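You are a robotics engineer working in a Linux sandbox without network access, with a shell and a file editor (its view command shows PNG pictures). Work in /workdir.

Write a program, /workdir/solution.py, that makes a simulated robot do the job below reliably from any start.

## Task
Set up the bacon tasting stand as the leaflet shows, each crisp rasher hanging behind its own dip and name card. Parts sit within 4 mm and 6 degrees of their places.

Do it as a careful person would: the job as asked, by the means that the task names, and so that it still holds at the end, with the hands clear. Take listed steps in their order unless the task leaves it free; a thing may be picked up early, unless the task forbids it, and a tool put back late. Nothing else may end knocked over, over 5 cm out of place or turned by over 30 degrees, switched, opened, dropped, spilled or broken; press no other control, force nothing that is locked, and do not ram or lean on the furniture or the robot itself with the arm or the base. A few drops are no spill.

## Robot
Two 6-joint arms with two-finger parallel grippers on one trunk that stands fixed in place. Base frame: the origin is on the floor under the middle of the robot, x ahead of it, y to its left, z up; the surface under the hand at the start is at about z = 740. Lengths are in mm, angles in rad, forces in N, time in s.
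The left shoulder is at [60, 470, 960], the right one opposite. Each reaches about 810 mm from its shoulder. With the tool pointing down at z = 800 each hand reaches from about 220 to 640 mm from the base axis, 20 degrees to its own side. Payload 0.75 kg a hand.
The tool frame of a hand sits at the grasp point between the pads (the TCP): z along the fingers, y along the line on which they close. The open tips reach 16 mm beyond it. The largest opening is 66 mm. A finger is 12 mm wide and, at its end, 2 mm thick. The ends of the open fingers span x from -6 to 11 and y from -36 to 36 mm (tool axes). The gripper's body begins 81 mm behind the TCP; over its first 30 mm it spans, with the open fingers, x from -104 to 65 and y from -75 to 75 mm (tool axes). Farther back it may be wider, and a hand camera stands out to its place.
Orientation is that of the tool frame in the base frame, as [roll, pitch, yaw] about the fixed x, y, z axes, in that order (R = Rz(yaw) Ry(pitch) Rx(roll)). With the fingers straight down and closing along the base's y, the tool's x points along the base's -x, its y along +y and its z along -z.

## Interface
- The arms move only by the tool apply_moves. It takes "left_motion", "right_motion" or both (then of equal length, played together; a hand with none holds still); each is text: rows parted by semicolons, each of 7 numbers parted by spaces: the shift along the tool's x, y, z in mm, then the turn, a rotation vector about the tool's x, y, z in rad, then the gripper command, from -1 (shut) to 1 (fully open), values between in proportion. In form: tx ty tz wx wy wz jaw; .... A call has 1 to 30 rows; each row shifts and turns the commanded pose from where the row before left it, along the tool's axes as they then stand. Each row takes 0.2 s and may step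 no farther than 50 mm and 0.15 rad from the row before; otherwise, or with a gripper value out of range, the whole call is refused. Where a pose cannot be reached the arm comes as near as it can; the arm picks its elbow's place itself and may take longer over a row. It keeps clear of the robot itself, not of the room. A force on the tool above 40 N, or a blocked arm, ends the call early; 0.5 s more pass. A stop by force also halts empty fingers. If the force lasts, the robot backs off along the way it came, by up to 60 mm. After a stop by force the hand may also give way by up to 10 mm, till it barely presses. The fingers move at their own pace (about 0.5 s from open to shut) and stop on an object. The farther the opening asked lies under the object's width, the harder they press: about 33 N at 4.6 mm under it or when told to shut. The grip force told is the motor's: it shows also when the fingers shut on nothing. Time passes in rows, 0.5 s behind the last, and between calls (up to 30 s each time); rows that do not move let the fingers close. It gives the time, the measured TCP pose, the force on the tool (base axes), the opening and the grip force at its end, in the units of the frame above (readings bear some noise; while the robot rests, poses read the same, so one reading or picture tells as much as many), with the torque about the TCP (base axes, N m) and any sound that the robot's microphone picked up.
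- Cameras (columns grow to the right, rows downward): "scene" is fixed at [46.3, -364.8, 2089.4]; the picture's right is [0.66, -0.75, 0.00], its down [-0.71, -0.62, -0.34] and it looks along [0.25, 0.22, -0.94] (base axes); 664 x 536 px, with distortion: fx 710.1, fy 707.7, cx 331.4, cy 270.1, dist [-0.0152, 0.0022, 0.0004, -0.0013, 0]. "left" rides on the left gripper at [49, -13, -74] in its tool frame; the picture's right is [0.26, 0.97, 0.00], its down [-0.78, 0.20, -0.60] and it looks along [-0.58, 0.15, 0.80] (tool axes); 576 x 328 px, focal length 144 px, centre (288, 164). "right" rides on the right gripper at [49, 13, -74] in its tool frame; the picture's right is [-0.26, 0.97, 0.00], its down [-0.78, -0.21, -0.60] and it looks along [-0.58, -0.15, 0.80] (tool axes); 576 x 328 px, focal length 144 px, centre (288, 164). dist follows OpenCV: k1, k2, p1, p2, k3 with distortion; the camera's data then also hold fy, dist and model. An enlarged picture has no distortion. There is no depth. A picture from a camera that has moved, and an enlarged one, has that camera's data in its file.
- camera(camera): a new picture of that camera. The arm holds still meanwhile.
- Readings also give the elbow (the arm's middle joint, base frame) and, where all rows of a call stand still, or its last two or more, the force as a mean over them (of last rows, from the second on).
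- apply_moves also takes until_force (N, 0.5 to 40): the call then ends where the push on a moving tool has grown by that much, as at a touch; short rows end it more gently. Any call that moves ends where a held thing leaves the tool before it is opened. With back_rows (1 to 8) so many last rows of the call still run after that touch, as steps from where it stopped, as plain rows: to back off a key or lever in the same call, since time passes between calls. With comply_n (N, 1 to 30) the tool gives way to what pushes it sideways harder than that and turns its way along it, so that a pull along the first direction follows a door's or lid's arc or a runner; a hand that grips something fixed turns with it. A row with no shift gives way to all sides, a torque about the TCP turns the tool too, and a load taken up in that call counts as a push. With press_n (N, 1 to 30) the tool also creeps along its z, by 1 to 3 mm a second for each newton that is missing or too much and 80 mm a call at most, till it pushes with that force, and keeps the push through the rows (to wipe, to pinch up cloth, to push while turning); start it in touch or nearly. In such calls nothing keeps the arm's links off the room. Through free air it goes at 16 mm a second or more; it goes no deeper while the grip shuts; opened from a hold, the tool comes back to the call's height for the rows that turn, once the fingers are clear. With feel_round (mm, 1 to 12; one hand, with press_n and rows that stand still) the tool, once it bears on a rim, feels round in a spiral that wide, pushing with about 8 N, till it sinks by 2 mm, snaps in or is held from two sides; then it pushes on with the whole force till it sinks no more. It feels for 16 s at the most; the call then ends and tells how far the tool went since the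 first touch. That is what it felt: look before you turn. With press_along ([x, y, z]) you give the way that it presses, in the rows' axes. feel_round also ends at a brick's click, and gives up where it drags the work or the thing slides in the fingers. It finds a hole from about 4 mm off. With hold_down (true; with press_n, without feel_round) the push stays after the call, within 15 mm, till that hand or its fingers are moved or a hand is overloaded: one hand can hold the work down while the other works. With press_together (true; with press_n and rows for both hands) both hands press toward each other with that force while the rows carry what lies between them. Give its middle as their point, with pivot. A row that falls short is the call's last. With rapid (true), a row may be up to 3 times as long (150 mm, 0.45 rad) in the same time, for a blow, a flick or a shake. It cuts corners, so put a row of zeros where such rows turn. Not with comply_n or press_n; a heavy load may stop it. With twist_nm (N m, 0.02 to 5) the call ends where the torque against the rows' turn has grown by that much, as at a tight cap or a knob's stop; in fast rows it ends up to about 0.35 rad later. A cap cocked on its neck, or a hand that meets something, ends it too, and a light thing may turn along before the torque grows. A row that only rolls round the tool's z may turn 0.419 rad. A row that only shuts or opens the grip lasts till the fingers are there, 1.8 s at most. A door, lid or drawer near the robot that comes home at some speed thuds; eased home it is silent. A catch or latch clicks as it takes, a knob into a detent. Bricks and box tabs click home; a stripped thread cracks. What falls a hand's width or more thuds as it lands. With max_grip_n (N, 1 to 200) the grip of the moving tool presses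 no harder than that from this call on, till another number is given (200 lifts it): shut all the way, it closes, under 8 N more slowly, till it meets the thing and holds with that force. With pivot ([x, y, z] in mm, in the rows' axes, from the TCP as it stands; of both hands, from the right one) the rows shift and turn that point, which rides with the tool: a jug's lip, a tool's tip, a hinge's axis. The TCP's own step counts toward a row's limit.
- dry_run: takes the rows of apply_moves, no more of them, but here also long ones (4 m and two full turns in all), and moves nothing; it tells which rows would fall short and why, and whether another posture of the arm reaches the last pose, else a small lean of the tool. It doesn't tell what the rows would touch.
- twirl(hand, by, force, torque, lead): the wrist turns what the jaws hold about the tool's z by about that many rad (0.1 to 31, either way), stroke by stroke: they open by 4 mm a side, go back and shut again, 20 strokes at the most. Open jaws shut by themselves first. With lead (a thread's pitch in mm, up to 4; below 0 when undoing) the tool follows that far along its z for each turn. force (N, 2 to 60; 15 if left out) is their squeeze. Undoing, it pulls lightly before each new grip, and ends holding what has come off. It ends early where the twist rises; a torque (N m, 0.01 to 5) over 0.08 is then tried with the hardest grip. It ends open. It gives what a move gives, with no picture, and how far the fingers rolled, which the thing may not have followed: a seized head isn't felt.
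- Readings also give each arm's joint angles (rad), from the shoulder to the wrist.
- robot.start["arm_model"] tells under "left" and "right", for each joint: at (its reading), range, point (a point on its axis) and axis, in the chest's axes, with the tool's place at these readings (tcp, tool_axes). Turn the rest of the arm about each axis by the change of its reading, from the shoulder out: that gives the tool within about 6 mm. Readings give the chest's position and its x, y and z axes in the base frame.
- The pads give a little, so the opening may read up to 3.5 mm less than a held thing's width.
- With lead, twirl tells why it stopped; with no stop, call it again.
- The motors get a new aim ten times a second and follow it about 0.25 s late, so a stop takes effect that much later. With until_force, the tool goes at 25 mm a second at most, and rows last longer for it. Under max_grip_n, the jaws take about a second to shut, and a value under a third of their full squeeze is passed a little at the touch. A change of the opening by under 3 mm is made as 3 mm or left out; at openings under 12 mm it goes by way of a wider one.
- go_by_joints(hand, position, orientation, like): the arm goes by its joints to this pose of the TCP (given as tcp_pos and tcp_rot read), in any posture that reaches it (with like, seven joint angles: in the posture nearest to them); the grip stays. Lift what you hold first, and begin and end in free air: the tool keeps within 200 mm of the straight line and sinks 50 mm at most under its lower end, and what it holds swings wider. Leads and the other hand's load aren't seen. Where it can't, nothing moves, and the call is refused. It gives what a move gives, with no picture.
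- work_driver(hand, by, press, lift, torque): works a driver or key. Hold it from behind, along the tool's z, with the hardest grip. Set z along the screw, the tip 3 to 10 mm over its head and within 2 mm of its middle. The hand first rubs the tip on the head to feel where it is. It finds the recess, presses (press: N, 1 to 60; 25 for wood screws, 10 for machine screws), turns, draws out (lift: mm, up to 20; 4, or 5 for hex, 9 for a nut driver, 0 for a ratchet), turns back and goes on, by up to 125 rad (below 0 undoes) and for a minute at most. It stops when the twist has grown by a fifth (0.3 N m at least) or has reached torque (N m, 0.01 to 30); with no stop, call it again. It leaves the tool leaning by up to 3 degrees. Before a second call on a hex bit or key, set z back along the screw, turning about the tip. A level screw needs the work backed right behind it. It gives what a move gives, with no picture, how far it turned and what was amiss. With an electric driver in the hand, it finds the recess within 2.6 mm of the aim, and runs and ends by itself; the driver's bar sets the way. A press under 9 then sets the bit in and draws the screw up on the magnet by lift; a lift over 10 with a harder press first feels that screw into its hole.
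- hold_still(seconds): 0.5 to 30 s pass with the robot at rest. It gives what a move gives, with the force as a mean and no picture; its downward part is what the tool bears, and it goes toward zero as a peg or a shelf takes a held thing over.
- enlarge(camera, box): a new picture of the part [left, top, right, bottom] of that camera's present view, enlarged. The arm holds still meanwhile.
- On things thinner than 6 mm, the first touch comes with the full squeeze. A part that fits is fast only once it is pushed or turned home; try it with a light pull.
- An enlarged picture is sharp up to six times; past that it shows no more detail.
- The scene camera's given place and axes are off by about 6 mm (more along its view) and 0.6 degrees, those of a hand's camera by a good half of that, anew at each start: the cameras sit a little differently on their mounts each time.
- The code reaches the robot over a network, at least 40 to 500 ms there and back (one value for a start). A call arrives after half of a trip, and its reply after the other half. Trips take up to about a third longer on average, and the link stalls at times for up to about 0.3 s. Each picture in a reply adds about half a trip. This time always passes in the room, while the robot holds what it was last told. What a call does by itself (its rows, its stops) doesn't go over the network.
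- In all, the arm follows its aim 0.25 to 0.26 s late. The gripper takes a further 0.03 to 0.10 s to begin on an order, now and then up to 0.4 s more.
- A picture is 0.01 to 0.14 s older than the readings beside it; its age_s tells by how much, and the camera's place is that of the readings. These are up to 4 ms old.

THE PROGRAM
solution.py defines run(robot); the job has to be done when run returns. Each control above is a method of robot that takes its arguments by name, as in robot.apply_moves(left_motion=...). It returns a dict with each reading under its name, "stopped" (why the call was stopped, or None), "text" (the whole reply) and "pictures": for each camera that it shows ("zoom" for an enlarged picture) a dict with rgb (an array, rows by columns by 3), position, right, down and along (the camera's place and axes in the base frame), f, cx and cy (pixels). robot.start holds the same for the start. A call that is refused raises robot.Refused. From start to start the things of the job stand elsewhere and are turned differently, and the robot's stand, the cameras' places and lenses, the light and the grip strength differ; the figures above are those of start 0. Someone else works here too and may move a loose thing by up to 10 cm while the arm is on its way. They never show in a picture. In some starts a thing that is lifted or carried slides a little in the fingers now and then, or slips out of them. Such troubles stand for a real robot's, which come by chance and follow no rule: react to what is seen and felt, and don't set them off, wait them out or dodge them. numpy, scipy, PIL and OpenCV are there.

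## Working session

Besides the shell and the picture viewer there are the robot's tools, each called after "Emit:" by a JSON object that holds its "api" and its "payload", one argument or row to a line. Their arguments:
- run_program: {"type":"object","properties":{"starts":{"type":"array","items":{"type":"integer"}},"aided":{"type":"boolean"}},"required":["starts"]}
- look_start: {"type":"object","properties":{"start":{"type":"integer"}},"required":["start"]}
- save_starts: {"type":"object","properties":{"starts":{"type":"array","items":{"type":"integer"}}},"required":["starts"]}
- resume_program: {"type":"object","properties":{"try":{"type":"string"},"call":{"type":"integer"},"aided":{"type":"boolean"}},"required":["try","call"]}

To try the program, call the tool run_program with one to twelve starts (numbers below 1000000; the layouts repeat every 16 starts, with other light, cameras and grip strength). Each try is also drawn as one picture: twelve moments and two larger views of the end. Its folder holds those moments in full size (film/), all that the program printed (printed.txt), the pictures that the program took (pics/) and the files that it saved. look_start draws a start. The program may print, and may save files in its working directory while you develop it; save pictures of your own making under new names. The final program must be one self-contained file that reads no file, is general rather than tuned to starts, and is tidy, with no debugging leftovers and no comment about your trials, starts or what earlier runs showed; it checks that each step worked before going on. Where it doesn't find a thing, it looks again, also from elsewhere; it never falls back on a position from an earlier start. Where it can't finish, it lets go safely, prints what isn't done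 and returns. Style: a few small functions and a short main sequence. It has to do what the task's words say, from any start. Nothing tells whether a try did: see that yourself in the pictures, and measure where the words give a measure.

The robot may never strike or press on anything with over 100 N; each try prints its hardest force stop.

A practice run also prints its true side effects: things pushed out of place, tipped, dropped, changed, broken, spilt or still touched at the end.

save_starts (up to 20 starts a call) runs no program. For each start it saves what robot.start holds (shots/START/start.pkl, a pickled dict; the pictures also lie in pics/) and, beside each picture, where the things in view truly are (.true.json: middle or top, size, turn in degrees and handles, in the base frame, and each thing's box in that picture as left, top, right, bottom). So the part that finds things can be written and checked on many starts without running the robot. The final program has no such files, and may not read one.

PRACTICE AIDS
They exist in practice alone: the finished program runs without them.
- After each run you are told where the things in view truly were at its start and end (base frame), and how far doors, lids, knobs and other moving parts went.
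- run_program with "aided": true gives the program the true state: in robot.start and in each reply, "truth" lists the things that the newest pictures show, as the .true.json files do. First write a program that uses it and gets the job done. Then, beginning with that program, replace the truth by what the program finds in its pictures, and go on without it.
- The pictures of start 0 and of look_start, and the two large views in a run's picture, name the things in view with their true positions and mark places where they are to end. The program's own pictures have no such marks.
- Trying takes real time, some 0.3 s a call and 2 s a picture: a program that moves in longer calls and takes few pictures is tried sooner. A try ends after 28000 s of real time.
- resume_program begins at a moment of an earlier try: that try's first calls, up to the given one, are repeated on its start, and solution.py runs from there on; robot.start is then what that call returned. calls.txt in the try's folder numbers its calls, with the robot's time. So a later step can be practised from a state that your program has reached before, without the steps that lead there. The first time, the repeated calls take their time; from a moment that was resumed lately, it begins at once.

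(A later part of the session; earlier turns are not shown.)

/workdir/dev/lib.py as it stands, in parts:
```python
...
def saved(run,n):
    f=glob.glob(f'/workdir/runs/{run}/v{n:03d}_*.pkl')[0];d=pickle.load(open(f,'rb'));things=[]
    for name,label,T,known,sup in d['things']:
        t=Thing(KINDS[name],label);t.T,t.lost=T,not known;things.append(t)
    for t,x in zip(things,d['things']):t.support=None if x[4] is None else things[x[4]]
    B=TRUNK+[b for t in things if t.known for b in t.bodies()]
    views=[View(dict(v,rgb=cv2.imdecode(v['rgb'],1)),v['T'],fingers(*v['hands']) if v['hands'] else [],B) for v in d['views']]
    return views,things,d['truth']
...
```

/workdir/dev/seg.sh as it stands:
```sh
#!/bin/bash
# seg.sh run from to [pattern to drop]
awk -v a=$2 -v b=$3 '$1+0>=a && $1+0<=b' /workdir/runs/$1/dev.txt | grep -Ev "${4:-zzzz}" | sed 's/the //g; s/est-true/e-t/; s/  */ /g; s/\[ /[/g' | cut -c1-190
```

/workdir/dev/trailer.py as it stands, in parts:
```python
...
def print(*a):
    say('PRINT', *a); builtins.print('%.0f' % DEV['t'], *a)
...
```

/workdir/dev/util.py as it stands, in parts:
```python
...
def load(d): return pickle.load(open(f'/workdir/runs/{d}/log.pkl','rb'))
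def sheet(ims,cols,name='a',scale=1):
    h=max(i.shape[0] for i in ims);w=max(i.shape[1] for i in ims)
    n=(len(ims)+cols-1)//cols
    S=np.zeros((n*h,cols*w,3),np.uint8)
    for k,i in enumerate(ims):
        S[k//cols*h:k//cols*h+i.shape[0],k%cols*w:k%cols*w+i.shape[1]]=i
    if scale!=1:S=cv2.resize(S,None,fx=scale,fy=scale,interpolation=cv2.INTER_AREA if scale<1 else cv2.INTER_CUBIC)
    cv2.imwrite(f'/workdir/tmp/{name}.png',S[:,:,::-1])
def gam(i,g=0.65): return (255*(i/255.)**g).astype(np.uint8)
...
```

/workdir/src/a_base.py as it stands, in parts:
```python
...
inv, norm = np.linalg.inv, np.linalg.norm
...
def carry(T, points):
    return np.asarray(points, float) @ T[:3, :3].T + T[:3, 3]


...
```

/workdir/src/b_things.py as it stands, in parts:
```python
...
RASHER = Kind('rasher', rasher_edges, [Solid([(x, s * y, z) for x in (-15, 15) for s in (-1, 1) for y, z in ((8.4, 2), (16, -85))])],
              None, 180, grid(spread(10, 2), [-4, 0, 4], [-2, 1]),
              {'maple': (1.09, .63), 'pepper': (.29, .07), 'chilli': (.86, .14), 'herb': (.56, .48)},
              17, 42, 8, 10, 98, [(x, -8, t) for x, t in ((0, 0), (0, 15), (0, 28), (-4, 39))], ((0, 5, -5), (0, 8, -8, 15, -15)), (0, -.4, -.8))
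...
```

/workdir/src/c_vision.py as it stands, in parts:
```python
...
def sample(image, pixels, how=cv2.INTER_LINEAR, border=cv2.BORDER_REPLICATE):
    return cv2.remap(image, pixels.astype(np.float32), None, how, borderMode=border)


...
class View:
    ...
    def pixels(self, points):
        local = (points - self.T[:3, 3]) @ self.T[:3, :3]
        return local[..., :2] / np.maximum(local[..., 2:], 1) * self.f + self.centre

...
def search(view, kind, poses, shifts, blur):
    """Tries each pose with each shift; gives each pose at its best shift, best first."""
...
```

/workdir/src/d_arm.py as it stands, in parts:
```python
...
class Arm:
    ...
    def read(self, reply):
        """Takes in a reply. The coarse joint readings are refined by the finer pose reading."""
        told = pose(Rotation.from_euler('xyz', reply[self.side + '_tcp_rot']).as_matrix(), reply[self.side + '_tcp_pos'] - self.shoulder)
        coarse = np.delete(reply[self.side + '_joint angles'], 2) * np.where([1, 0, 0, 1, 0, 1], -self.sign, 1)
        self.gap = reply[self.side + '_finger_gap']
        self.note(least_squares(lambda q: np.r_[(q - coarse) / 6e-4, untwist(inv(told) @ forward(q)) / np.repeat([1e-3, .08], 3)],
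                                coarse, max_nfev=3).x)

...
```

View /workdir/tmp/a.png

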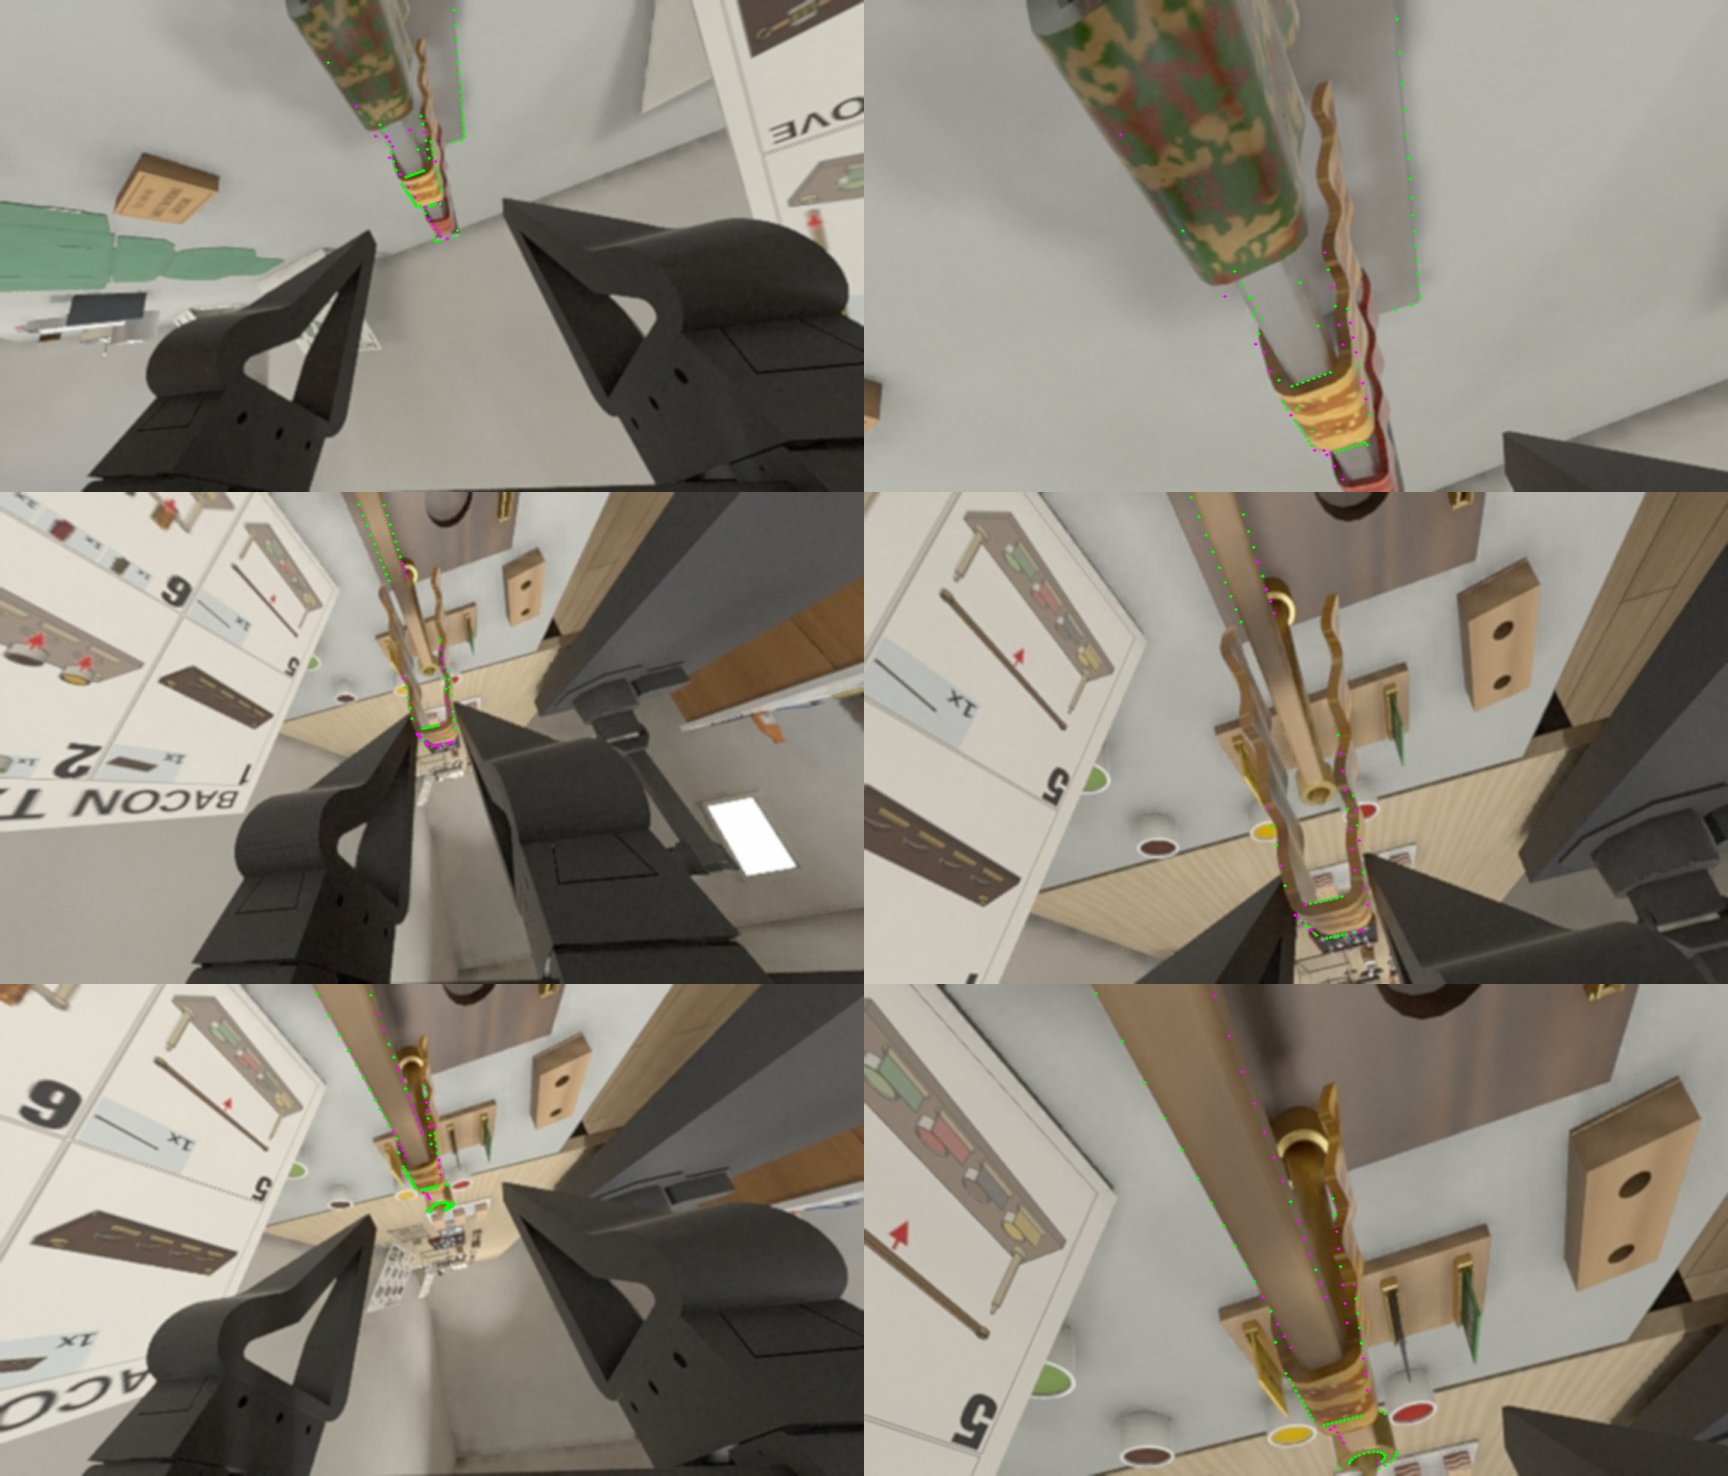

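```bash
cd /workdir/dev && ls ../runs/022_start{2,5,13}/*aim*rasher*.pkl | sed 's/.*runs.//' | tr '\n' ' ' && cat > g2.py <<'E'
from lib import *
import sys
ims=[]
for spec in sys.argv[1:]:
    run,n=spec.split(':');views,things,truth=saved(run,int(n));v=views[-1]
    tool=v.hands[0][1]
    r=min([t for t in things if t.kind is RASHER],key=lambda t:norm((t.T-v.T)[:3,3]))
    eye=carry(inv(r.T),v.T[:3,3]);end=np.sign(eye[0]);s=6
    Y,Z=np.meshgrid(np.arange(-25,25,1/s),np.arange(8,-100,-1/s))
    P=carry(r.T,np.c_[0*Y.ravel()+14.7*end,Y.ravel(),Z.ravel()])
    im=gam(np.clip(sample(v.rgb,v.pixels(P).reshape(*Y.shape,2),cv2.INTER_CUBIC),0,255))
    for y in range(-20,21,10):
        for z in range(0,-100,-10):cv2.circle(im,((y+25)*s,(8-z)*s),1,(0,255,255),-1)
    cv2.putText(im,spec[4:]+' '+r.label,(2,14),0,.5,(255,255,0),1);ims.append(im);print(spec,eye)
sheet(ims,6)
E
python g2.py 022_start13:26 022_start13:30 022_start13:38 $(ls ../runs/022_start{2,5}/*aim*rasher*.pkl | awk 'NR%2' | sed -E 's/.*runs.(.*)\/v([0-9]+)_.*/\1:\2/' | head -9)
```

```text
022_start13/v026_aim_maple_rasher.pkl 022_start13/v027_aim_maple_rasher.pkl 022_start13/v030_aim_chilli_rasher.pkl 022_start13/v031_aim_chilli_rasher.pkl 022_start13/v032_aim_chilli_rasher.pkl 022_start13/v033_aim_chilli_rasher.pkl 022_start13/v038_aim_pepper_rasher.pkl 022_start13/v039_aim_pepper_rasher.pkl 022_start13/v042_aim_herb_rasher.pkl 022_start13/v043_aim_herb_rasher.pkl 022_start13/v047_aim_chilli_rasher.pkl 022_start13/v048_aim_chilli_rasher.pkl 022_start2/v022_aim_pepper_rasher.pkl 022_start2/v023_aim_pepper_rasher.pkl 022_start2/v026_aim_pepper_rasher.pkl 022_start2/v027_aim_pepper_rasher.pkl 022_start2/v031_aim_chilli_rasher.pkl 022_start2/v032_aim_chilli_rasher.pkl 022_start2/v035_aim_chilli_rasher.pkl 022_start2/v036_aim_chilli_rasher.pkl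 022_start2/v037_aim_chilli_rasher.pkl 022_start2/v038_aim_chilli_rasher.pkl 022_start5/v027_aim_maple_rasher.pkl 022_start5/v028_aim_maple_rasher.pkl 022_start5/v032_aim_pepper_rasher.pkl 022_start5/v033_aim_pepper_rasher.pkl 022_start5/v034_aim_pepper_rasher.pkl 022_start5/v038_aim_chilli_rasher.pkl 022_start5/v039_aim_chilli_rasher.pkl 022_start5/v042_aim_chilli_rasher.pkl 022_start5/v043_aim_chilli_rasher.pkl 022_start13:26 [-104.33   13.82   30.27]
022_start13:30 [-77.12  13.41  65.57]
022_start13:38 [-90.58  13.48  49.33]
022_start2:022 [-67.31  13.38  69.43]
022_start2:026 [-100.09   13.35   41.37]
022_start2:031 [-61.57  10.98  75.14]
022_start2:035 [-101.27   13.15   44.85]
022_start2:037 [-101.78   12.93   45.18]
022_start5:027 [-98.49  13.55  25.  ]
022_start5:032 [-85.71  11.68  49.43]
022_start5:034 [-85.58  12.06  49.24]
022_start5:039 [-70.08  12.26  66.51]
```

View /workdir/tmp/a.png

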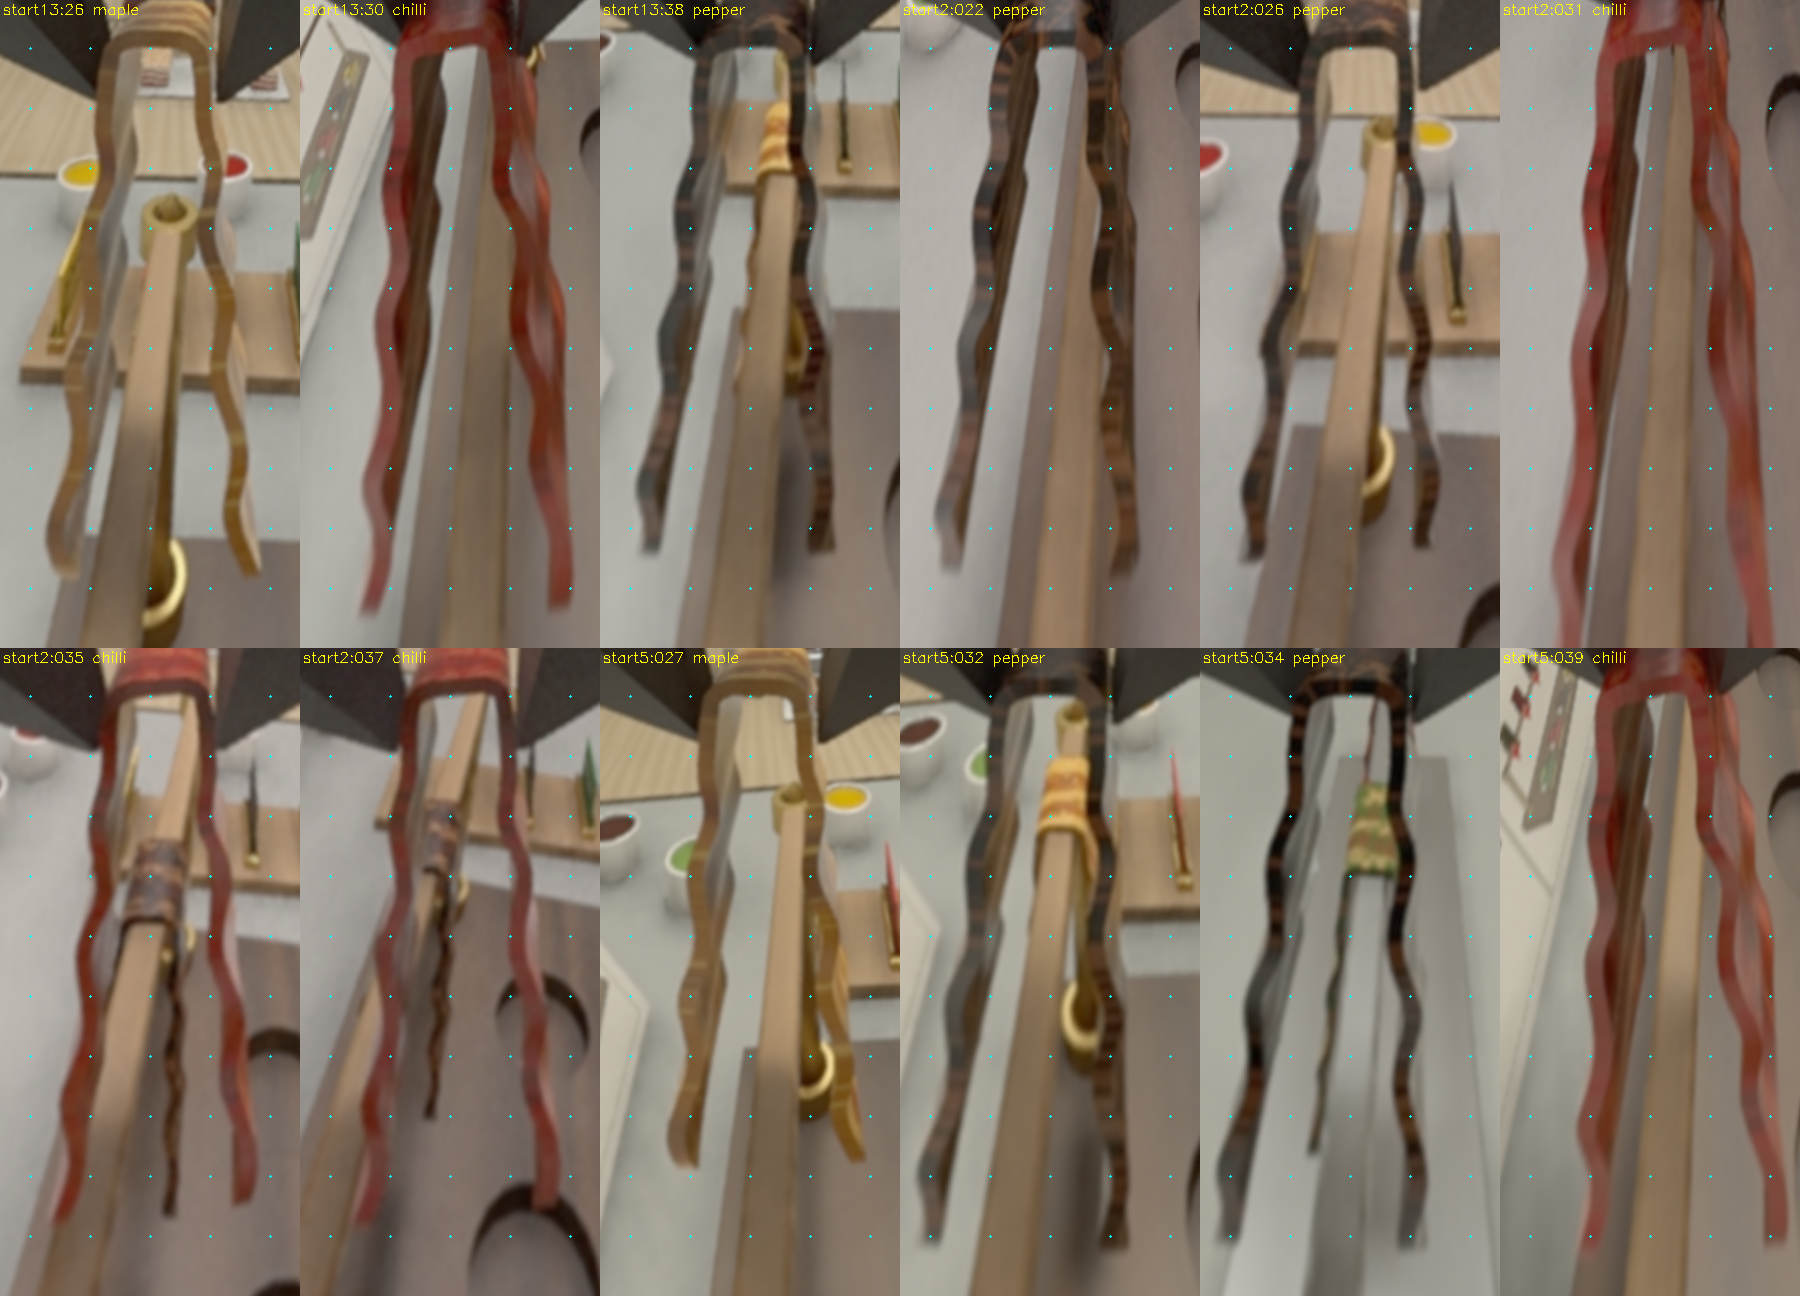

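```bash
cd /workdir && for d in runs/0{14,15,16,19,20,21,22}_*; do [ -f $d/dev.txt ] && echo "$d lifts: cup $(grep -c 'PUT the .* cup' $d/dev.txt) card $(grep -c 'PUT the .* card ' $d/dev.txt) post $(grep -c 'PUT the .* post ' $d/dev.txt) rail $(grep -c 'PUT the rail' $d/dev.txt) rasher $(grep -c 'PUT the .* rasher' $d/dev.txt) | $(grep -B3 'left the tool' $d/dev.txt | grep -E 'PUT|REPLY' | cut -c1-75 | tr '\n' ';')"; done; python - <<'E'
import json,glob
t=json.load(open(glob.glob('/workdir/shots/0/pics/*scene*.true.json')[0]))
for x in (t if isinstance(t,list) else t.get('things',t)): print(x)
E
```

```text
runs/019_start0 lifts: cup 10 card 0 post 0 rail 0 rasher 0 |  746.5 #322 PUT the chilli cup left tilt 36 lean 0 slope 0.0 cost 2.8 at [ ; 750.6 #323 REPLY stopped in row 10 (left hand): the held thing left the to;
runs/019_start5 lifts: cup 0 card 0 post 0 rail 0 rasher 0 | 
runs/020_start0 lifts: cup 5 card 5 post 0 rail 0 rasher 0 | 
runs/020_start1 lifts: cup 5 card 6 post 0 rail 0 rasher 0 | 
runs/020_start10 lifts: cup 5 card 5 post 0 rail 0 rasher 0 | 
runs/020_start3 lifts: cup 6 card 6 post 0 rail 0 rasher 0 | 
runs/020_start5 lifts: cup 5 card 2 post 0 rail 0 rasher 0 | 
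runs/020_start8 lifts: cup 8 card 1 post 0 rail 0 rasher 0 |  370.5 #144 REPLY stopped in row 9 (left hand): the held thing left the too;
runs/021_start0 lifts: cup 0 card 0 post 0 rail 0 rasher 0 | 
runs/021_start1 lifts: cup 0 card 0 post 0 rail 0 rasher 0 | 
runs/021_start3 lifts: cup 0 card 0 post 0 rail 0 rasher 0 | 
runs/022_start0 lifts: cup 5 card 6 post 0 rail 0 rasher 0 |  435.2 #178 PUT the pepper cup left corner 0 tilt 20 lean 0 slope 0.0 cost ; 438.9 #179 REPLY stopped in row 9 (left hand): the held thing left the too;
runs/022_start1 lifts: cup 5 card 9 post 0 rail 0 rasher 0 | 
runs/022_start10 lifts: cup 4 card 6 post 0 rail 0 rasher 0 |  318.4 #134 PUT the herb cup right corner 0 tilt 0 lean 0 slope 0.0 cost 0.; 320.6 #135 REPLY stopped in row 5 (right hand): the held thing left the to;
runs/022_start11 lifts: cup 6 card 5 post 0 rail 0 rasher 0 | 
runs/022_start13 lifts: cup 0 card 0 post 5 rail 1 rasher 5 | 
runs/022_start2 lifts: cup 0 card 0 post 4 rail 1 rasher 5 | 
runs/022_start3 lifts: cup 6 card 6 post 0 rail 0 rasher 0 | 
runs/022_start4 lifts: cup 0 card 0 post 6 rail 0 rasher 0 | 
runs/022_start5 lifts: cup 0 card 0 post 6 rail 1 rasher 5 | 
runs/022_start6 lifts: cup 0 card 0 post 6 rail 0 rasher 0 | 
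runs/022_start7 lifts: cup 0 card 0 post 5 rail 0 rasher 0 | 
runs/022_start8 lifts: cup 7 card 7 post 0 rail 0 rasher 0 | 
{'name': 'walnut tasting stand', 'centre': [418.0, -85.0, 758.0], 'size': [380.0, 170.0, 36.0], 'yaw': -86.0, 'tilt': 0, 'foot_top_z': [740.0, 776.0], 'box': [252, 203, 456, 362]}
{'name': 'brass post', 'centre': [254.0, 251.0, 829.0], 'size': [14.0, 14.0, 171.0], 'yaw': -85.0, 'tilt': 0, 'foot_top_z': [744.0, 915.0], 'box': [156, 191, 179, 226]}
{'name': 'brass post', 'centre': [258.0, 198.0, 829.0], 'size': [14.0, 14.0, 171.0], 'yaw': -85.0, 'tilt': 0, 'foot_top_z': [744.0, 915.0], 'box': [179, 208, 199, 242]}
{'name': 'bacon rail', 'centre': [256.0, -50.0, 747.0], 'size': [358.0, 20.0, 14.0], 'yaw': 96.0, 'tilt': 0, 'foot_top_z': [740.0, 754.0], 'box': [213, 267, 362, 372]}
{'name': 'crisp maple rasher', 'centre': [397.0, -377.0, 815.0], 'size': [30.0, 34.0, 88.0], 'yaw': 7.0, 'tilt': 0, 'foot_top_z': [771.0, 859.0], 'box': [452, 354, 480, 383]}
{'name': 'mustard cup', 'centre': [435.0, 298.0, 758.0], 'size': [46.0, 46.0, 36.0], 'yaw': 74.0, 'tilt': 0, 'foot_top_z': [740.0, 776.0], 'box': [209, 139, 234, 166]}
{'name': 'maple name card', 'centre': [481.0, 194.0, 774.0], 'size': [56.0, 2.0, 44.0], 'yaw': -82.0, 'tilt': 0, 'foot_top_z': [752.0, 796.0], 'box': [260, 152, 284, 173]}
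{'name': 'crisp pepper rasher', 'centre': [274.0, -391.0, 815.0], 'size': [30.0, 34.0, 88.0], 'yaw': 7.0, 'tilt': 0, 'foot_top_z': [771.0, 859.0], 'box': [417, 411, 443, 438]}
{'name': 'barbecue sauce cup', 'centre': [358.0, 374.0, 758.0], 'size': [46.0, 46.0, 36.0], 'yaw': -95.0, 'tilt': 0, 'foot_top_z': [740.0, 776.0], 'box': [158, 143, 183, 169]}
{'name': 'pepper name card', 'centre': [386.0, 180.0, 774.0], 'size': [56.0, 2.0, 44.0], 'yaw': -82.0, 'tilt': 0, 'foot_top_z': [752.0, 796.0], 'box': [232, 187, 247, 199]}
{'name': 'crisp chilli rasher', 'centre': [458.0, -370.0, 815.0], 'size': [30.0, 34.0, 88.0], 'yaw': 7.0, 'tilt': 0, 'foot_top_z': [771.0, 859.0], 'box': [470, 326, 498, 356]}
{'name': 'ketchup cup', 'centre': [333.0, 298.0, 758.0], 'size': [46.0, 46.0, 36.0], 'yaw': 80.0, 'tilt': 0, 'foot_top_z': [740.0, 776.0], 'box': [175, 172, 199, 199]}
{'name': 'chilli name card', 'centre': [434.0, 187.0, 774.0], 'size': [56.0, 2.0, 44.0], 'yaw': -82.0, 'tilt': 0, 'foot_top_z': [752.0, 796.0], 'box': [246, 169, 271, 191]}
{'name': 'crisp herb rasher', 'centre': [335.0, -384.0, 815.0], 'size': [30.0, 34.0, 88.0], 'yaw': 7.0, 'tilt': 0, 'foot_top_z': [771.0, 859.0], 'box': [434, 382, 462, 411]}
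{'name': 'herb dip cup', 'centre': [528.0, 303.0, 758.0], 'size': [46.0, 46.0, 36.0], 'yaw': -90.0, 'tilt': 0, 'foot_top_z': [740.0, 776.0], 'box': [238, 109, 262, 135]}
{'name': 'herb name card', 'centre': [339.0, 173.0, 774.0], 'size': [56.0, 2.0, 44.0], 'yaw': -82.0, 'tilt': 0, 'foot_top_z': [752.0, 796.0], 'box': [219, 205, 238, 224]}
```

```bash
cd /workdir && cat > dev/g3.py <<'E'
import re,glob,sys,numpy as np
np.set_printoptions(precision=1,suppress=True)
vec=lambda l:np.array(re.search(r'est-true \[([^\]]*)\]',l).group(1).split(),float)
for f in sorted(glob.glob(f'/workdir/runs/{sys.argv[1]}_*/dev.txt')):
    L=open(f).read().split('\n');out=[];first=False
    for i,l in enumerate(L):
        if ' PUT ' in l:name=' '.join(l.split('PUT the ')[1].split()[:2]);first=True;tilt=re.search(r'tilt (\d+)',l).group(1);on=l.split(' on ')[-1]
        if ' hold gap' in l and first and 'est-true' in l:
            first=False;aim=[m for m in L[i:i+5] if ' aim ' in m and 'est-true' in m]
            if aim and 'stand' in on+'stand'*('rail' in on):out.append('%s t%s g%s %s/%s'%(name,tilt,re.search(r'gap (\S+)',l).group(1),vec(l)-vec(aim[0]),re.search(r'tilt (\S+)',l).group(1)))
    print(f.split('/')[-2],'; '.join(out).replace('  ',' ').replace('[ ','['))
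E
python dev/g3.py 022
```

```text
022_start0 herb cup t10 g45.1 [1.4 0.2 0.5]/0; chilli cup t36 g45.1 [0.9 -0.4 0. ]/1; maple cup t0 g45.1 [-0.6 -0.5 0.9]/1; chilli card t35 g0.7 [1.1 -0.8 -1.6]/3; pepper card t15 g0.7 [0.3 -0.4 -0.5]/1; maple card t0 g0.7 [0.9 0.5 7.3]/2
022_start1 herb cup t0 g45.4 [-0.3 -0.1 1. ]/1; chilli cup t43 g44.9 [0.1 0.4 0.4]/1; pepper cup t28 g45.2 [-0.7 0.6 0.7]/0; maple cup t36 g45.2 [-1.2 0.5 1.4]/0; herb card t28 g0.8 [-0.1 -0.1 0.5]/0; herb card t0 g0.8 [1.  2.4 -6.9]/1; herb card t0 g0.8 [0.5 1.9 -5.9]/4; chilli card t40 g0.8 [-0.6 0.6 1.6]/3; pepper card t15 g0.8 [-0.4 0.7 -0.1]/0; maple card t0 g0.8 [-0.5 1.5 0.6]/1; herb card t0 g0.8 [0.7 0.7 -4.6]/1; herb card t0 g0.8 [0.7 -1.6 -0.2]/7; herb card t0 g0.8 [0.8 1.3 -5. ]/3
022_start10 maple cup t10 g45.1 [-0.3 -0.1 1.2]/0; pepper cup t36 g45.1 [-0.4 -0.4 0.6]/1; herb card t35 g1.1 [-0.4 -0.1 0.5]/1; chilli card t40 g1.1 [-0.5 -0.8 0. ]/1; pepper card t15 g1.1 [0. 0.1 0.7]/0; maple card t28 g1.1 [-0.2 -0.1 0.2]/0
022_start11 herb cup t0 g45.1 [0. -0.1 0.8]/1; chilli cup t0 g45.0 [0.1 0.3 1.1]/1; maple cup t20 g45.3 [0.8 0. 1.2]/0; pepper cup t36 g45.1 [-0.3 0.1 0.7]/1; herb card t40 g0.8 [0.2 1.5 0. ]/2; herb card t0 g0.8 [-0.7 -1.4 -3.1]/3; chilli card t40 g0.8 [1.1 2.2 -1.8]/3; pepper card t15 g0.8 [1. -0.6 -0.5]/1; maple card t0 g0.8 [0.2 -0.6 -0.4]/1
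022_start13 second post t10 g13.0 [0.1 -1.1 -1.5]/1; second post t40 g13.0 [1.9 -0.8 -2.7]/1; first post t10 g13.0 [2.4 -2.6 1.3]/1; first post t25 g13.0 [2. -1.3 -0.9]/1; first post t25 g13.0 [1.4 -0.9 -1.4]/1; rail right t15 g9.2 [-0.5 -1.9 -1.8]/0; maple rasher t39 g19.8 [-1.3 3.1 0.7]/6; chilli rasher t15 g20.0 [0.6 4.3 -1.4]/2; pepper rasher t28 g19.6 [-3.3 2. -0.5]/2; herb rasher t0 g19.4 [-1.5 4.5 -1. ]/6; chilli rasher t15 g19.4 [-2.6 4.1 3.9]/6
022_start2 second post t10 g12.9 [1.1 -0.4 -1.6]/0; second post t40 g12.9 [0.6 -0.7 -0.5]/1; first post t10 g12.9 [1.1 -0.9 -1.2]/1; second post t10 g12.9 [-0.3 0.1 -0.2]/2; rail right t15 g9.2 [-0.5 0.9 -0.8]/0; pepper rasher t15 g19.2 [-2.5 2.7 -0.3]/3; pepper rasher t39 g19.6 [-1.9 3.6 -0.5]/1; chilli rasher t15 g18.5 [-0.6 4.4 2.1]/4; chilli rasher t39 g18.9 [-1.1 2.9 -0.3]/6; chilli rasher t39 g18.9 [-1.  3.8 -1. ]/10
022_start3 herb cup t0 g45.0 [0.1 0.2 0.9]/1; pepper cup t28 g45.0 [-0.5 -0.2 1. ]/0; maple cup t50 g45.0 [0.3 -0.3 0.8]/0; chilli cup t0 g45.2 [-0.7 0.2 0.8]/0; herb card t40 g0.9 [-0.6 1. -1.3]/1; chilli card t40 g0.9 [0.4 1.2 0.3]/0; pepper card t15 g0.9 [0. 0.9 0.4]/0; herb card t0 g0.0 [0.7 5.8 13.6]/0
022_start4 second post t25 g12.9 [-1.3 -0.2 -1.6]/1; second post t25 g12.9 [7.  1.8 -1.2]/2; second post t25 g12.9 [2.6 5.6 -0.1]/4; first post t25 g12.9 [-0.7 2.5 -0.7]/1; first post t25 g12.9 [-1.4 -0.3 -1.1]/1; first post t25 g12.9 [-0.1 -1.5 -0.7]/2
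022_start5 second post t10 g12.9 [3.3 -1.5 -0.8]/1; second post t40 g12.9 [0.7 2.7 0.1]/1; second post t10 g12.9 [0.5 0.6 -1.8]/2; first post t10 g12.9 [3.3 -1.6 -0.6]/1; first post t10 g12.9 [2.8 -1.7 -0.2]/1; second post t10 g12.9 [-0.9 -0.6 -1.8]/1; rail right t28 g9.2 [0.1 0.7 -3. ]/1; maple rasher t39 g19.9 [1.3 -1.8 -0.3]/4; pepper rasher t28 g19.9 [-3.6 7.4 -6.3]/6; chilli rasher t15 g19.9 [2.2 2.4 -1.7]/7; chilli rasher t39 g19.9 [-3.6 -3.2 2. ]/10
022_start6 second post t10 g12.8 [-2.4 -0.4 -0.3]/1; first post t10 g12.8 [4.1 -0.8 -2.8]/1; first post t10 g12.8 [2.1 -1.4 -0.7]/1; first post t10 g12.8 [6. -0.2 -0.3]/2; first post t10 g12.8 [5.7 0.1 1.2]/3
022_start7 second post t10 g6.0 [-1.3 -0.6 31.5]/2; first post t25 g13.0 [0.9 -1.1 -1.1]/2; first post t25 g12.9 [0.2 -0.2 -1.6]/1; first post t25 g12.9 [1.3 -1.6 -1.3]/2; first post t25 g12.9 [1.9 -1.8 -1. ]/1
022_start8 maple cup t0 g45.2 [-1.2 -0.9 0.6]/0; chilli cup t10 g45.2 [0.1 -0.8 0.3]/0; herb cup t43 g45.2 [0.5 -0.2 0.6]/1; pepper cup t0 g45.2 [-0.3 -0.9 1. ]/0; maple card t40 g1.0 [1.6 -0.2 0.5]/2; maple card t28 g1.0 [-1.7 1.7 -0.9]/1; pepper card t40 g1.0 [0.1 -1.8 -2.1]/1; chilli card t40 g1.0 [0.7 -2. -1. ]/4; chilli card t28 g1.0 [0.8 -1.5 1. ]/3; herb card t40 g1.0 [2.2 0.3 0.7]/0
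```

```bash
cd /workdir && dev/seg.sh 022_start0 420 470 | head -30; dev/seg.sh 022_start10 305 345 | head -30; grep -E "^ *(177|178|179|180) " runs/022_start0/calls.txt | cut -c1-900; dev/seg.sh 020_start8 355 400 | head -30;  dev/seg.sh 019_start0 735 780 | head
```

```text
 425.7 #174 fit pepper cup 0.93 [-1.2 0.1 1.9] [-0. -0.2 0. ]
 425.7 #174 inspect pepper cup v011_inspect_pepper_cup e-t [3.2 0.6 1.3] yaw 0.0 tilt 0 off [-422.1 -12.6 -7.4] lean 0.2
 428.1 #175 move z 812 miss [0.3 1.4 0.6] [0.1 -0.1 0.1] strain -0.36
 430.2 #176 move z 778 miss [0.4 1. -0.1] [-0. -0.1 0.4] strain -0.26
 435.2 #178 move z 807 miss [-1. 0.2 -0.8] [0. 0.2 0.2] strain -0.34
 435.2 #178 PUT pepper cup left corner 0 tilt 20 lean 0 slope 0.0 cost 1.2 at [409.3 -45. 748.3] on stand
 438.9 #179 REPLY stopped in row 9 (left hand): held thing left tool; commanded pose is now measured one ['stopped in row 9 (left hand): held thing left tool; commanded pose is now measured 
 438.9 #179 PRINT left arm was stopped: stopped in row 9 (left hand): held thing left tool; commanded pose is now measured one
 450.4 #186 SURVEY v012_survey lost ['pepper cup'] 
 459.9 #188 SURVEY v013_survey lost ['pepper cup']
 309.9 #130 fit herb cup 0.95 [-0.2 0.1 -0.7] [0.1 -0.1 0. ]
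 309.9 #130 inspect herb cup v005_inspect_herb_cup e-t [1.4 -1.8 0.2] yaw 0.0 tilt 0 off [-167.8 -184.4 -8.2] lean 0.2
 311.8 #131 move z 812 miss [0.7 2.5 -0.3] [0.3 -0.2 -0.3] strain -0.50
 313.9 #132 move z 777 miss [-0.8 -1.2 0.6] [-0.4 0. 0.3] strain -0.44
 318.4 #134 move z 806 miss [-2.1 -2.2 -3.3] [-0.4 0.3 0.1] strain -0.49
 318.4 #134 PUT herb cup right corner 0 tilt 0 lean 0 slope 0.0 cost 0.0 at [481.8 -190.7 748.3] on stand
 320.6 #135 REPLY stopped in row 5 (right hand): held thing left tool; commanded pose is now measured one ['heard: thud', 'stopped in row 5 (right hand): held thing left tool; commanded pose
 320.6 #135 PRINT right arm was stopped: stopped in row 5 (right hand): held thing left tool; commanded pose is now measured one
 335.2 #142 SURVEY v006_survey lost ['herb cup'] 
 344.0 #144 SURVEY v007_survey lost ['herb cup']
177 432.7 s apply_moves
178 435.2 s apply_moves
179 438.9 s apply_moves
180 440.5 s apply_moves
 359.1 #139 fit chilli cup 0.92 [-0.3 -0.5 0.3] [0. -0.3 0. ]
 359.1 #139 inspect chilli cup v027_inspect_chilli_cup e-t [8.1 -3.2 -0. ] yaw 0.0 tilt 0 off [420.6 83.7 -9.1] lean 0.4
 361.8 #140 move z 812 miss [0.9 -0.7 -0.4] [-0.3 0.1 0. ] strain -0.53
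 363.9 #141 move z 777 miss [0.7 -0.2 1.1] [-0.2 0. 0. ] strain -0.43
 365.7 #142 move z 777 miss [0.8 0.5 0.1] [-0.2 -0.2 -0.1] strain -0.43
 370.5 #144 REPLY stopped in row 9 (left hand): held thing left tool; commanded pose is now measured one ['stopped in row 9 (left hand): held thing left tool; commanded pose is now measured 
 370.5 #144 move z 806 miss [-4.2 3.7 -0. ] [0.3 0.3 -0.2] strain -0.51
 370.5 #144 PRINT left arm was stopped: stopped in row 9 (left hand): held thing left tool; commanded pose is now measured one
 370.5 #144 PUT chilli cup left tilt 0 lean 0 slope 0.0 cost 0.1 at [490.5 285.6 739.2] on None
 373.6 #147 fit chilli cup 0.02 [2.3 -0.6 -0.6] [0.2 1.9 -0. ]
 373.6 #147 hold gap 0.0 e-t [140.4 4.2 22. ] yaw 0.0 tilt 0 v028_hold_chilli_cup
 373.6 #147 insert None
 373.6 #147 PRINT chilli cup is not in fingers
 387.0 #154 SURVEY v029_survey lost [] 
 387.0 #154 TAKE herb cup left tilt 43 lean 0 slope 0.0 cost 2.6 at [730.4 244.7 739.2] on None cpu 70
 735.9 #316 move z 784 miss [2.4 -1.2 1.2] [-0.3 -0.3 0.2] strain -0.29
 737.6 #317 move z 784 miss [1.7 -0.3 0.5] [-0. 0. 0.3] strain -0.29
 739.3 #318 move z 784 miss [-1.2 -0.5 0.1] [-0.2 0.3 0.1] strain -0.29
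 741.0 #319 move z 784 miss [0.1 0.2 0. ] [0.1 -0.3 -0.1] strain -0.29
 746.5 #321 move z 811 miss [-0.6 0.8 -1.4] [0. 0.1 -0. ] strain -0.30
 746.5 #322 fit chilli cup 0.91 [-0.7 0.2 -0.1] [-0. 0.1 0. ] [0.800000011920929, 0.09000000357627869]
 746.5 #322 hold gap 45.1 e-t [2.7 -1.4 3.5] yaw 0.0 tilt 1 v039_hold_chilli_cup
 746.5 #322 PUT chilli cup left tilt 36 lean 0 slope 0.0 cost 2.8 at [418.7 -125.2 750.7] on stand
 750.6 #323 REPLY stopped in row 10 (left hand): held thing left tool; commanded pose is now measured one ['stopped in row 10 (left hand): held thing left tool; commanded pose is now measure
 750.6 #323 PRINT left arm was stopped: stopped in row 10 (left hand): held thing left tool; commanded pose is now measured one
```

```bash
cd /workdir && dev/seg.sh 022_start1 560 700 | head -80
```

```text
 560.1 #212 move z 788 miss [0.9 -0.6 2.2] [-0.1 -0.2 0. ] strain -0.34
 564.4 #214 move z 817 miss [0.8 -1.1 1.2] [-0.1 -0.3 -0.1] strain -0.40
 566.4 #215 move z 818 miss [0. -0. 0.2] [-0.1 -0. -0. ] strain -0.40
 566.4 #217 fit stand 0.63 [0.8 -0.1 0.6] [-0.2 0.2 0.2]
 566.4 #217 fit stand 0.56 [0.2 2. -0.1] [1.8 -0.8 -0.7]
 566.4 #217 fit maple cup 0.96 [-0. 0.9 0.3] [0.4 -0. 0. ]
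 566.4 #217 inspect maple cup v016_inspect_maple_cup e-t [-3.4 0.6 0.6] yaw 0.0 tilt 0 off [-0. 0.9 0.3] lean 0.4
 566.4 #217 TAKE herb card left corner 0 tilt 28 lean 0 slope 0.0 cost 1.4 at [419.5 210.2 751.2] on card holder cpu 82
 577.2 #221 fit card holder 0.85 [-0.6 1. 0.8] [-0.2 -0.5 0.2]
 577.2 #221 fit herb card 0.72 [1.4 0. 0.1] [0.9 0.5 -0.4]
 577.2 #221 fit herb card 0.54 [1.1 1.9 -1.5] [4.8 0.1 0. ]
 577.2 #221 inspect herb card v017_inspect_herb_card e-t [-4.4 1.7 -0.1] yaw 0.0 tilt 0 off [-400.3 -32.8 -11.2] lean 0.6
 581.1 #222 move z 830 miss [1. -0.6 1.6] [-0.2 -0.4 -0.2] strain -0.39
 583.5 #223 move z 798 miss [2.2 -1.4 0.9] [-0.3 -0.5 -0.4] strain -0.32
 585.4 #224 move z 798 miss [0.4 -0.6 1.7] [-0.3 -0.3 -0.2] strain -0.32
 589.9 #226 move z 822 miss [-1.6 1.2 -0.6] [0.3 0. -0.4] strain -0.37
 589.9 #226 PUT herb card left corner -28 tilt 28 lean 0 slope 0.0 cost 1.3 at [424.4 -31.6 762.3] on stand
 594.4 #229 fit herb card 0.82 [-1.1 0.2 -0. ] [-0.1 -0.7 0.1]
 594.4 #229 fit herb card 0.81 [-0.9 -0. -1.8] [-0.2 -1.7 0.2]
 594.4 #229 hold gap 0.8 e-t [-3.6 1.7 0.2] yaw 0.1 tilt 0 
 594.4 #229 fit stand 0.81 [-1.7 -1.9 -0.7] [0.4 0. -0.2]
 594.4 #229 aim e-t [-3.5 1.8 -0.3] yaw 0.4 tilt 0 v018_aim_herb_card
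 600.5 #231 move z 824 miss [-1.1 0.7 0.6] [0.3 -0.2 -0.4] strain -0.35
 602.5 #232 move z 824 miss [0.5 -1.2 1.7] [-0.2 -0.3 0.2] strain -0.35
 604.5 #233 move z 824 miss [-1.4 0.7 -0.2] [0.3 0.1 -0.3] strain -0.35
 606.4 #234 move z 824 miss [1. -2.1 1.2] [-0.4 -0.3 -0. ] strain -0.35
 610.4 #235 insert False (array([0.1, -1.4, 3.6]), 'e-t [-3.4 0.5 -0.1] yaw 0.5 tilt 1')
 612.9 #236 move z 833 miss [-1. 1.5 -1.9] [0.4 0.3 0.2] strain -0.33
 615.5 #239 fit herb card 0.83 [-0. -0. 0.] [0. -0.2 0.1]
 615.5 #239 fit herb card 0.83 [0.1 -0.1 -0.8] [-0.1 -0.7 0.1]
 615.5 #239 hold gap 0.8 e-t [-4.4 1.3 0.5] yaw 0.4 tilt 0 
 615.5 #239 fit stand 0.81 [0.4 -0.1 0. ] [0.2 0. 0. ]
 615.5 #239 aim e-t [-3.5 1.5 -0.1] yaw 0.4 tilt 0 v019_aim_herb_card
 621.3 #241 move z 825 miss [1.1 -0.2 -2.5] [-0.1 -0.2 0. ] strain -0.35
 623.4 #242 move z 825 miss [1. 0.2 -0.5] [-0. -0.1 0.1] strain -0.35
 625.3 #243 move z 825 miss [0.1 0.6 -0.5] [0. 0.1 0. ] strain -0.35
 629.1 #244 insert False (array([0.1, -1.4, 4.6]), 'e-t [-3.4 0.1 0.3] yaw 0.6 tilt 0')
 631.6 #245 move z 833 miss [-0.9 1. 2.2] [-0. 0.1 0.3] strain -0.32
 634.2 #248 fit herb card 0.88 [0. -0. 0.] [0. -0.2 0. ]
 634.2 #248 fit herb card 0.88 [0.1 -0.1 -0.8] [-0. -0.6 0.1]
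 634.2 #248 hold gap 0.8 e-t [-4.4 1.7 -0.5] yaw 0.5 tilt 0 
 634.2 #248 fit stand 0.81 [-0.2 -0.1 -0.2] [0.1 0. -0. ]
 634.2 #248 aim e-t [-3.5 1.7 -0.1] yaw 0.4 tilt 0 v020_aim_herb_card
 640.1 #250 move z 825 miss [-0. -0.4 0.5] [-0. -0.2 -0.2] strain -0.35
 644.0 #251 insert True (array([-0.1, -1.5, 3.1]), 'e-t [-3.5 0.1 -0.1] yaw 0.3 tilt 0')
 646.2 #252 move z 809 miss [0.2 -0.9 1.2] [0.1 0.2 0.2] strain -0.28
 650.5 #254 move z 840 miss [1.6 -1.6 0.5] [-0.2 -0.2 0.4] strain -0.33
 652.9 #255 move z 840 miss [1.9 0.5 -1.5] [-0.1 0. -0. ] strain -0.41
 652.9 #257 fit stand 0.67 [0. 0.2 0.3] [-0.1 0.1 0.1]
 652.9 #257 fit stand 0.68 [-2.2 -0.1 0.4] [-0.1 0.1 0.1]
 652.9 #257 fit herb card 0.62 [-1.6 -0.5 -0.4] [-0.1 0.5 0.2]
 652.9 #257 fit herb card 0.50 [1. 0.4 0.2] [-0.3 1.2 0.7]
 652.9 #257 inspect herb card v021_inspect_herb_card e-t [-4.5 1.5 -0.2] yaw 0.7 tilt 0 off [-161.6 -0.5 -0.4] lean 0.5
 652.9 #257 TAKE herb card right corner 0 tilt 0 lean 0 slope 0.0 cost 0.5 at [422.4 -28.2 761.8] on stand cpu 84
 686.4 #265 fit stand 0.80 [-0. 1.9 -1.1] [0.1 -0.2 -0.3]
 686.4 #265 fit stand 0.46 [0.1 -0.3 -1.8] [0.6 -1. -0.4]
 686.4 #265 fit herb card 0.70 [0. 0.7 -0.4] [0.4 0.2 0.5]
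 686.4 #265 fit herb card 0.64 [-0.9 3.5 1. ] [3.8 4.4 0. ]
 686.4 #265 inspect herb card v022_inspect_herb_card e-t [-2.2 1.4 -1.9] yaw 0.9 tilt 0 off [-161.6 0.2 -0.8] lean 0.8
 690.3 #266 move z 840 miss [1. 0.9 0.6] [0.1 -0.3 0. ] strain -0.26
 692.7 #267 move z 807 miss [-2.2 -1.9 0.2] [-0.2 0.1 0. ] strain -0.22
 694.6 #268 move z 807 miss [-0.9 -0.5 1.3] [0.1 -0.2 -0. ] strain -0.22
 699.1 #270 move z 831 miss [-0.8 -0.2 0.2] [-0.1 0.1 -0. ] strain -0.25
 699.1 #270 PUT herb card right corner -28 tilt 0 lean 0 slope 0.0 cost 0.4 at [405.6 -188.9 761.4] on stand
```

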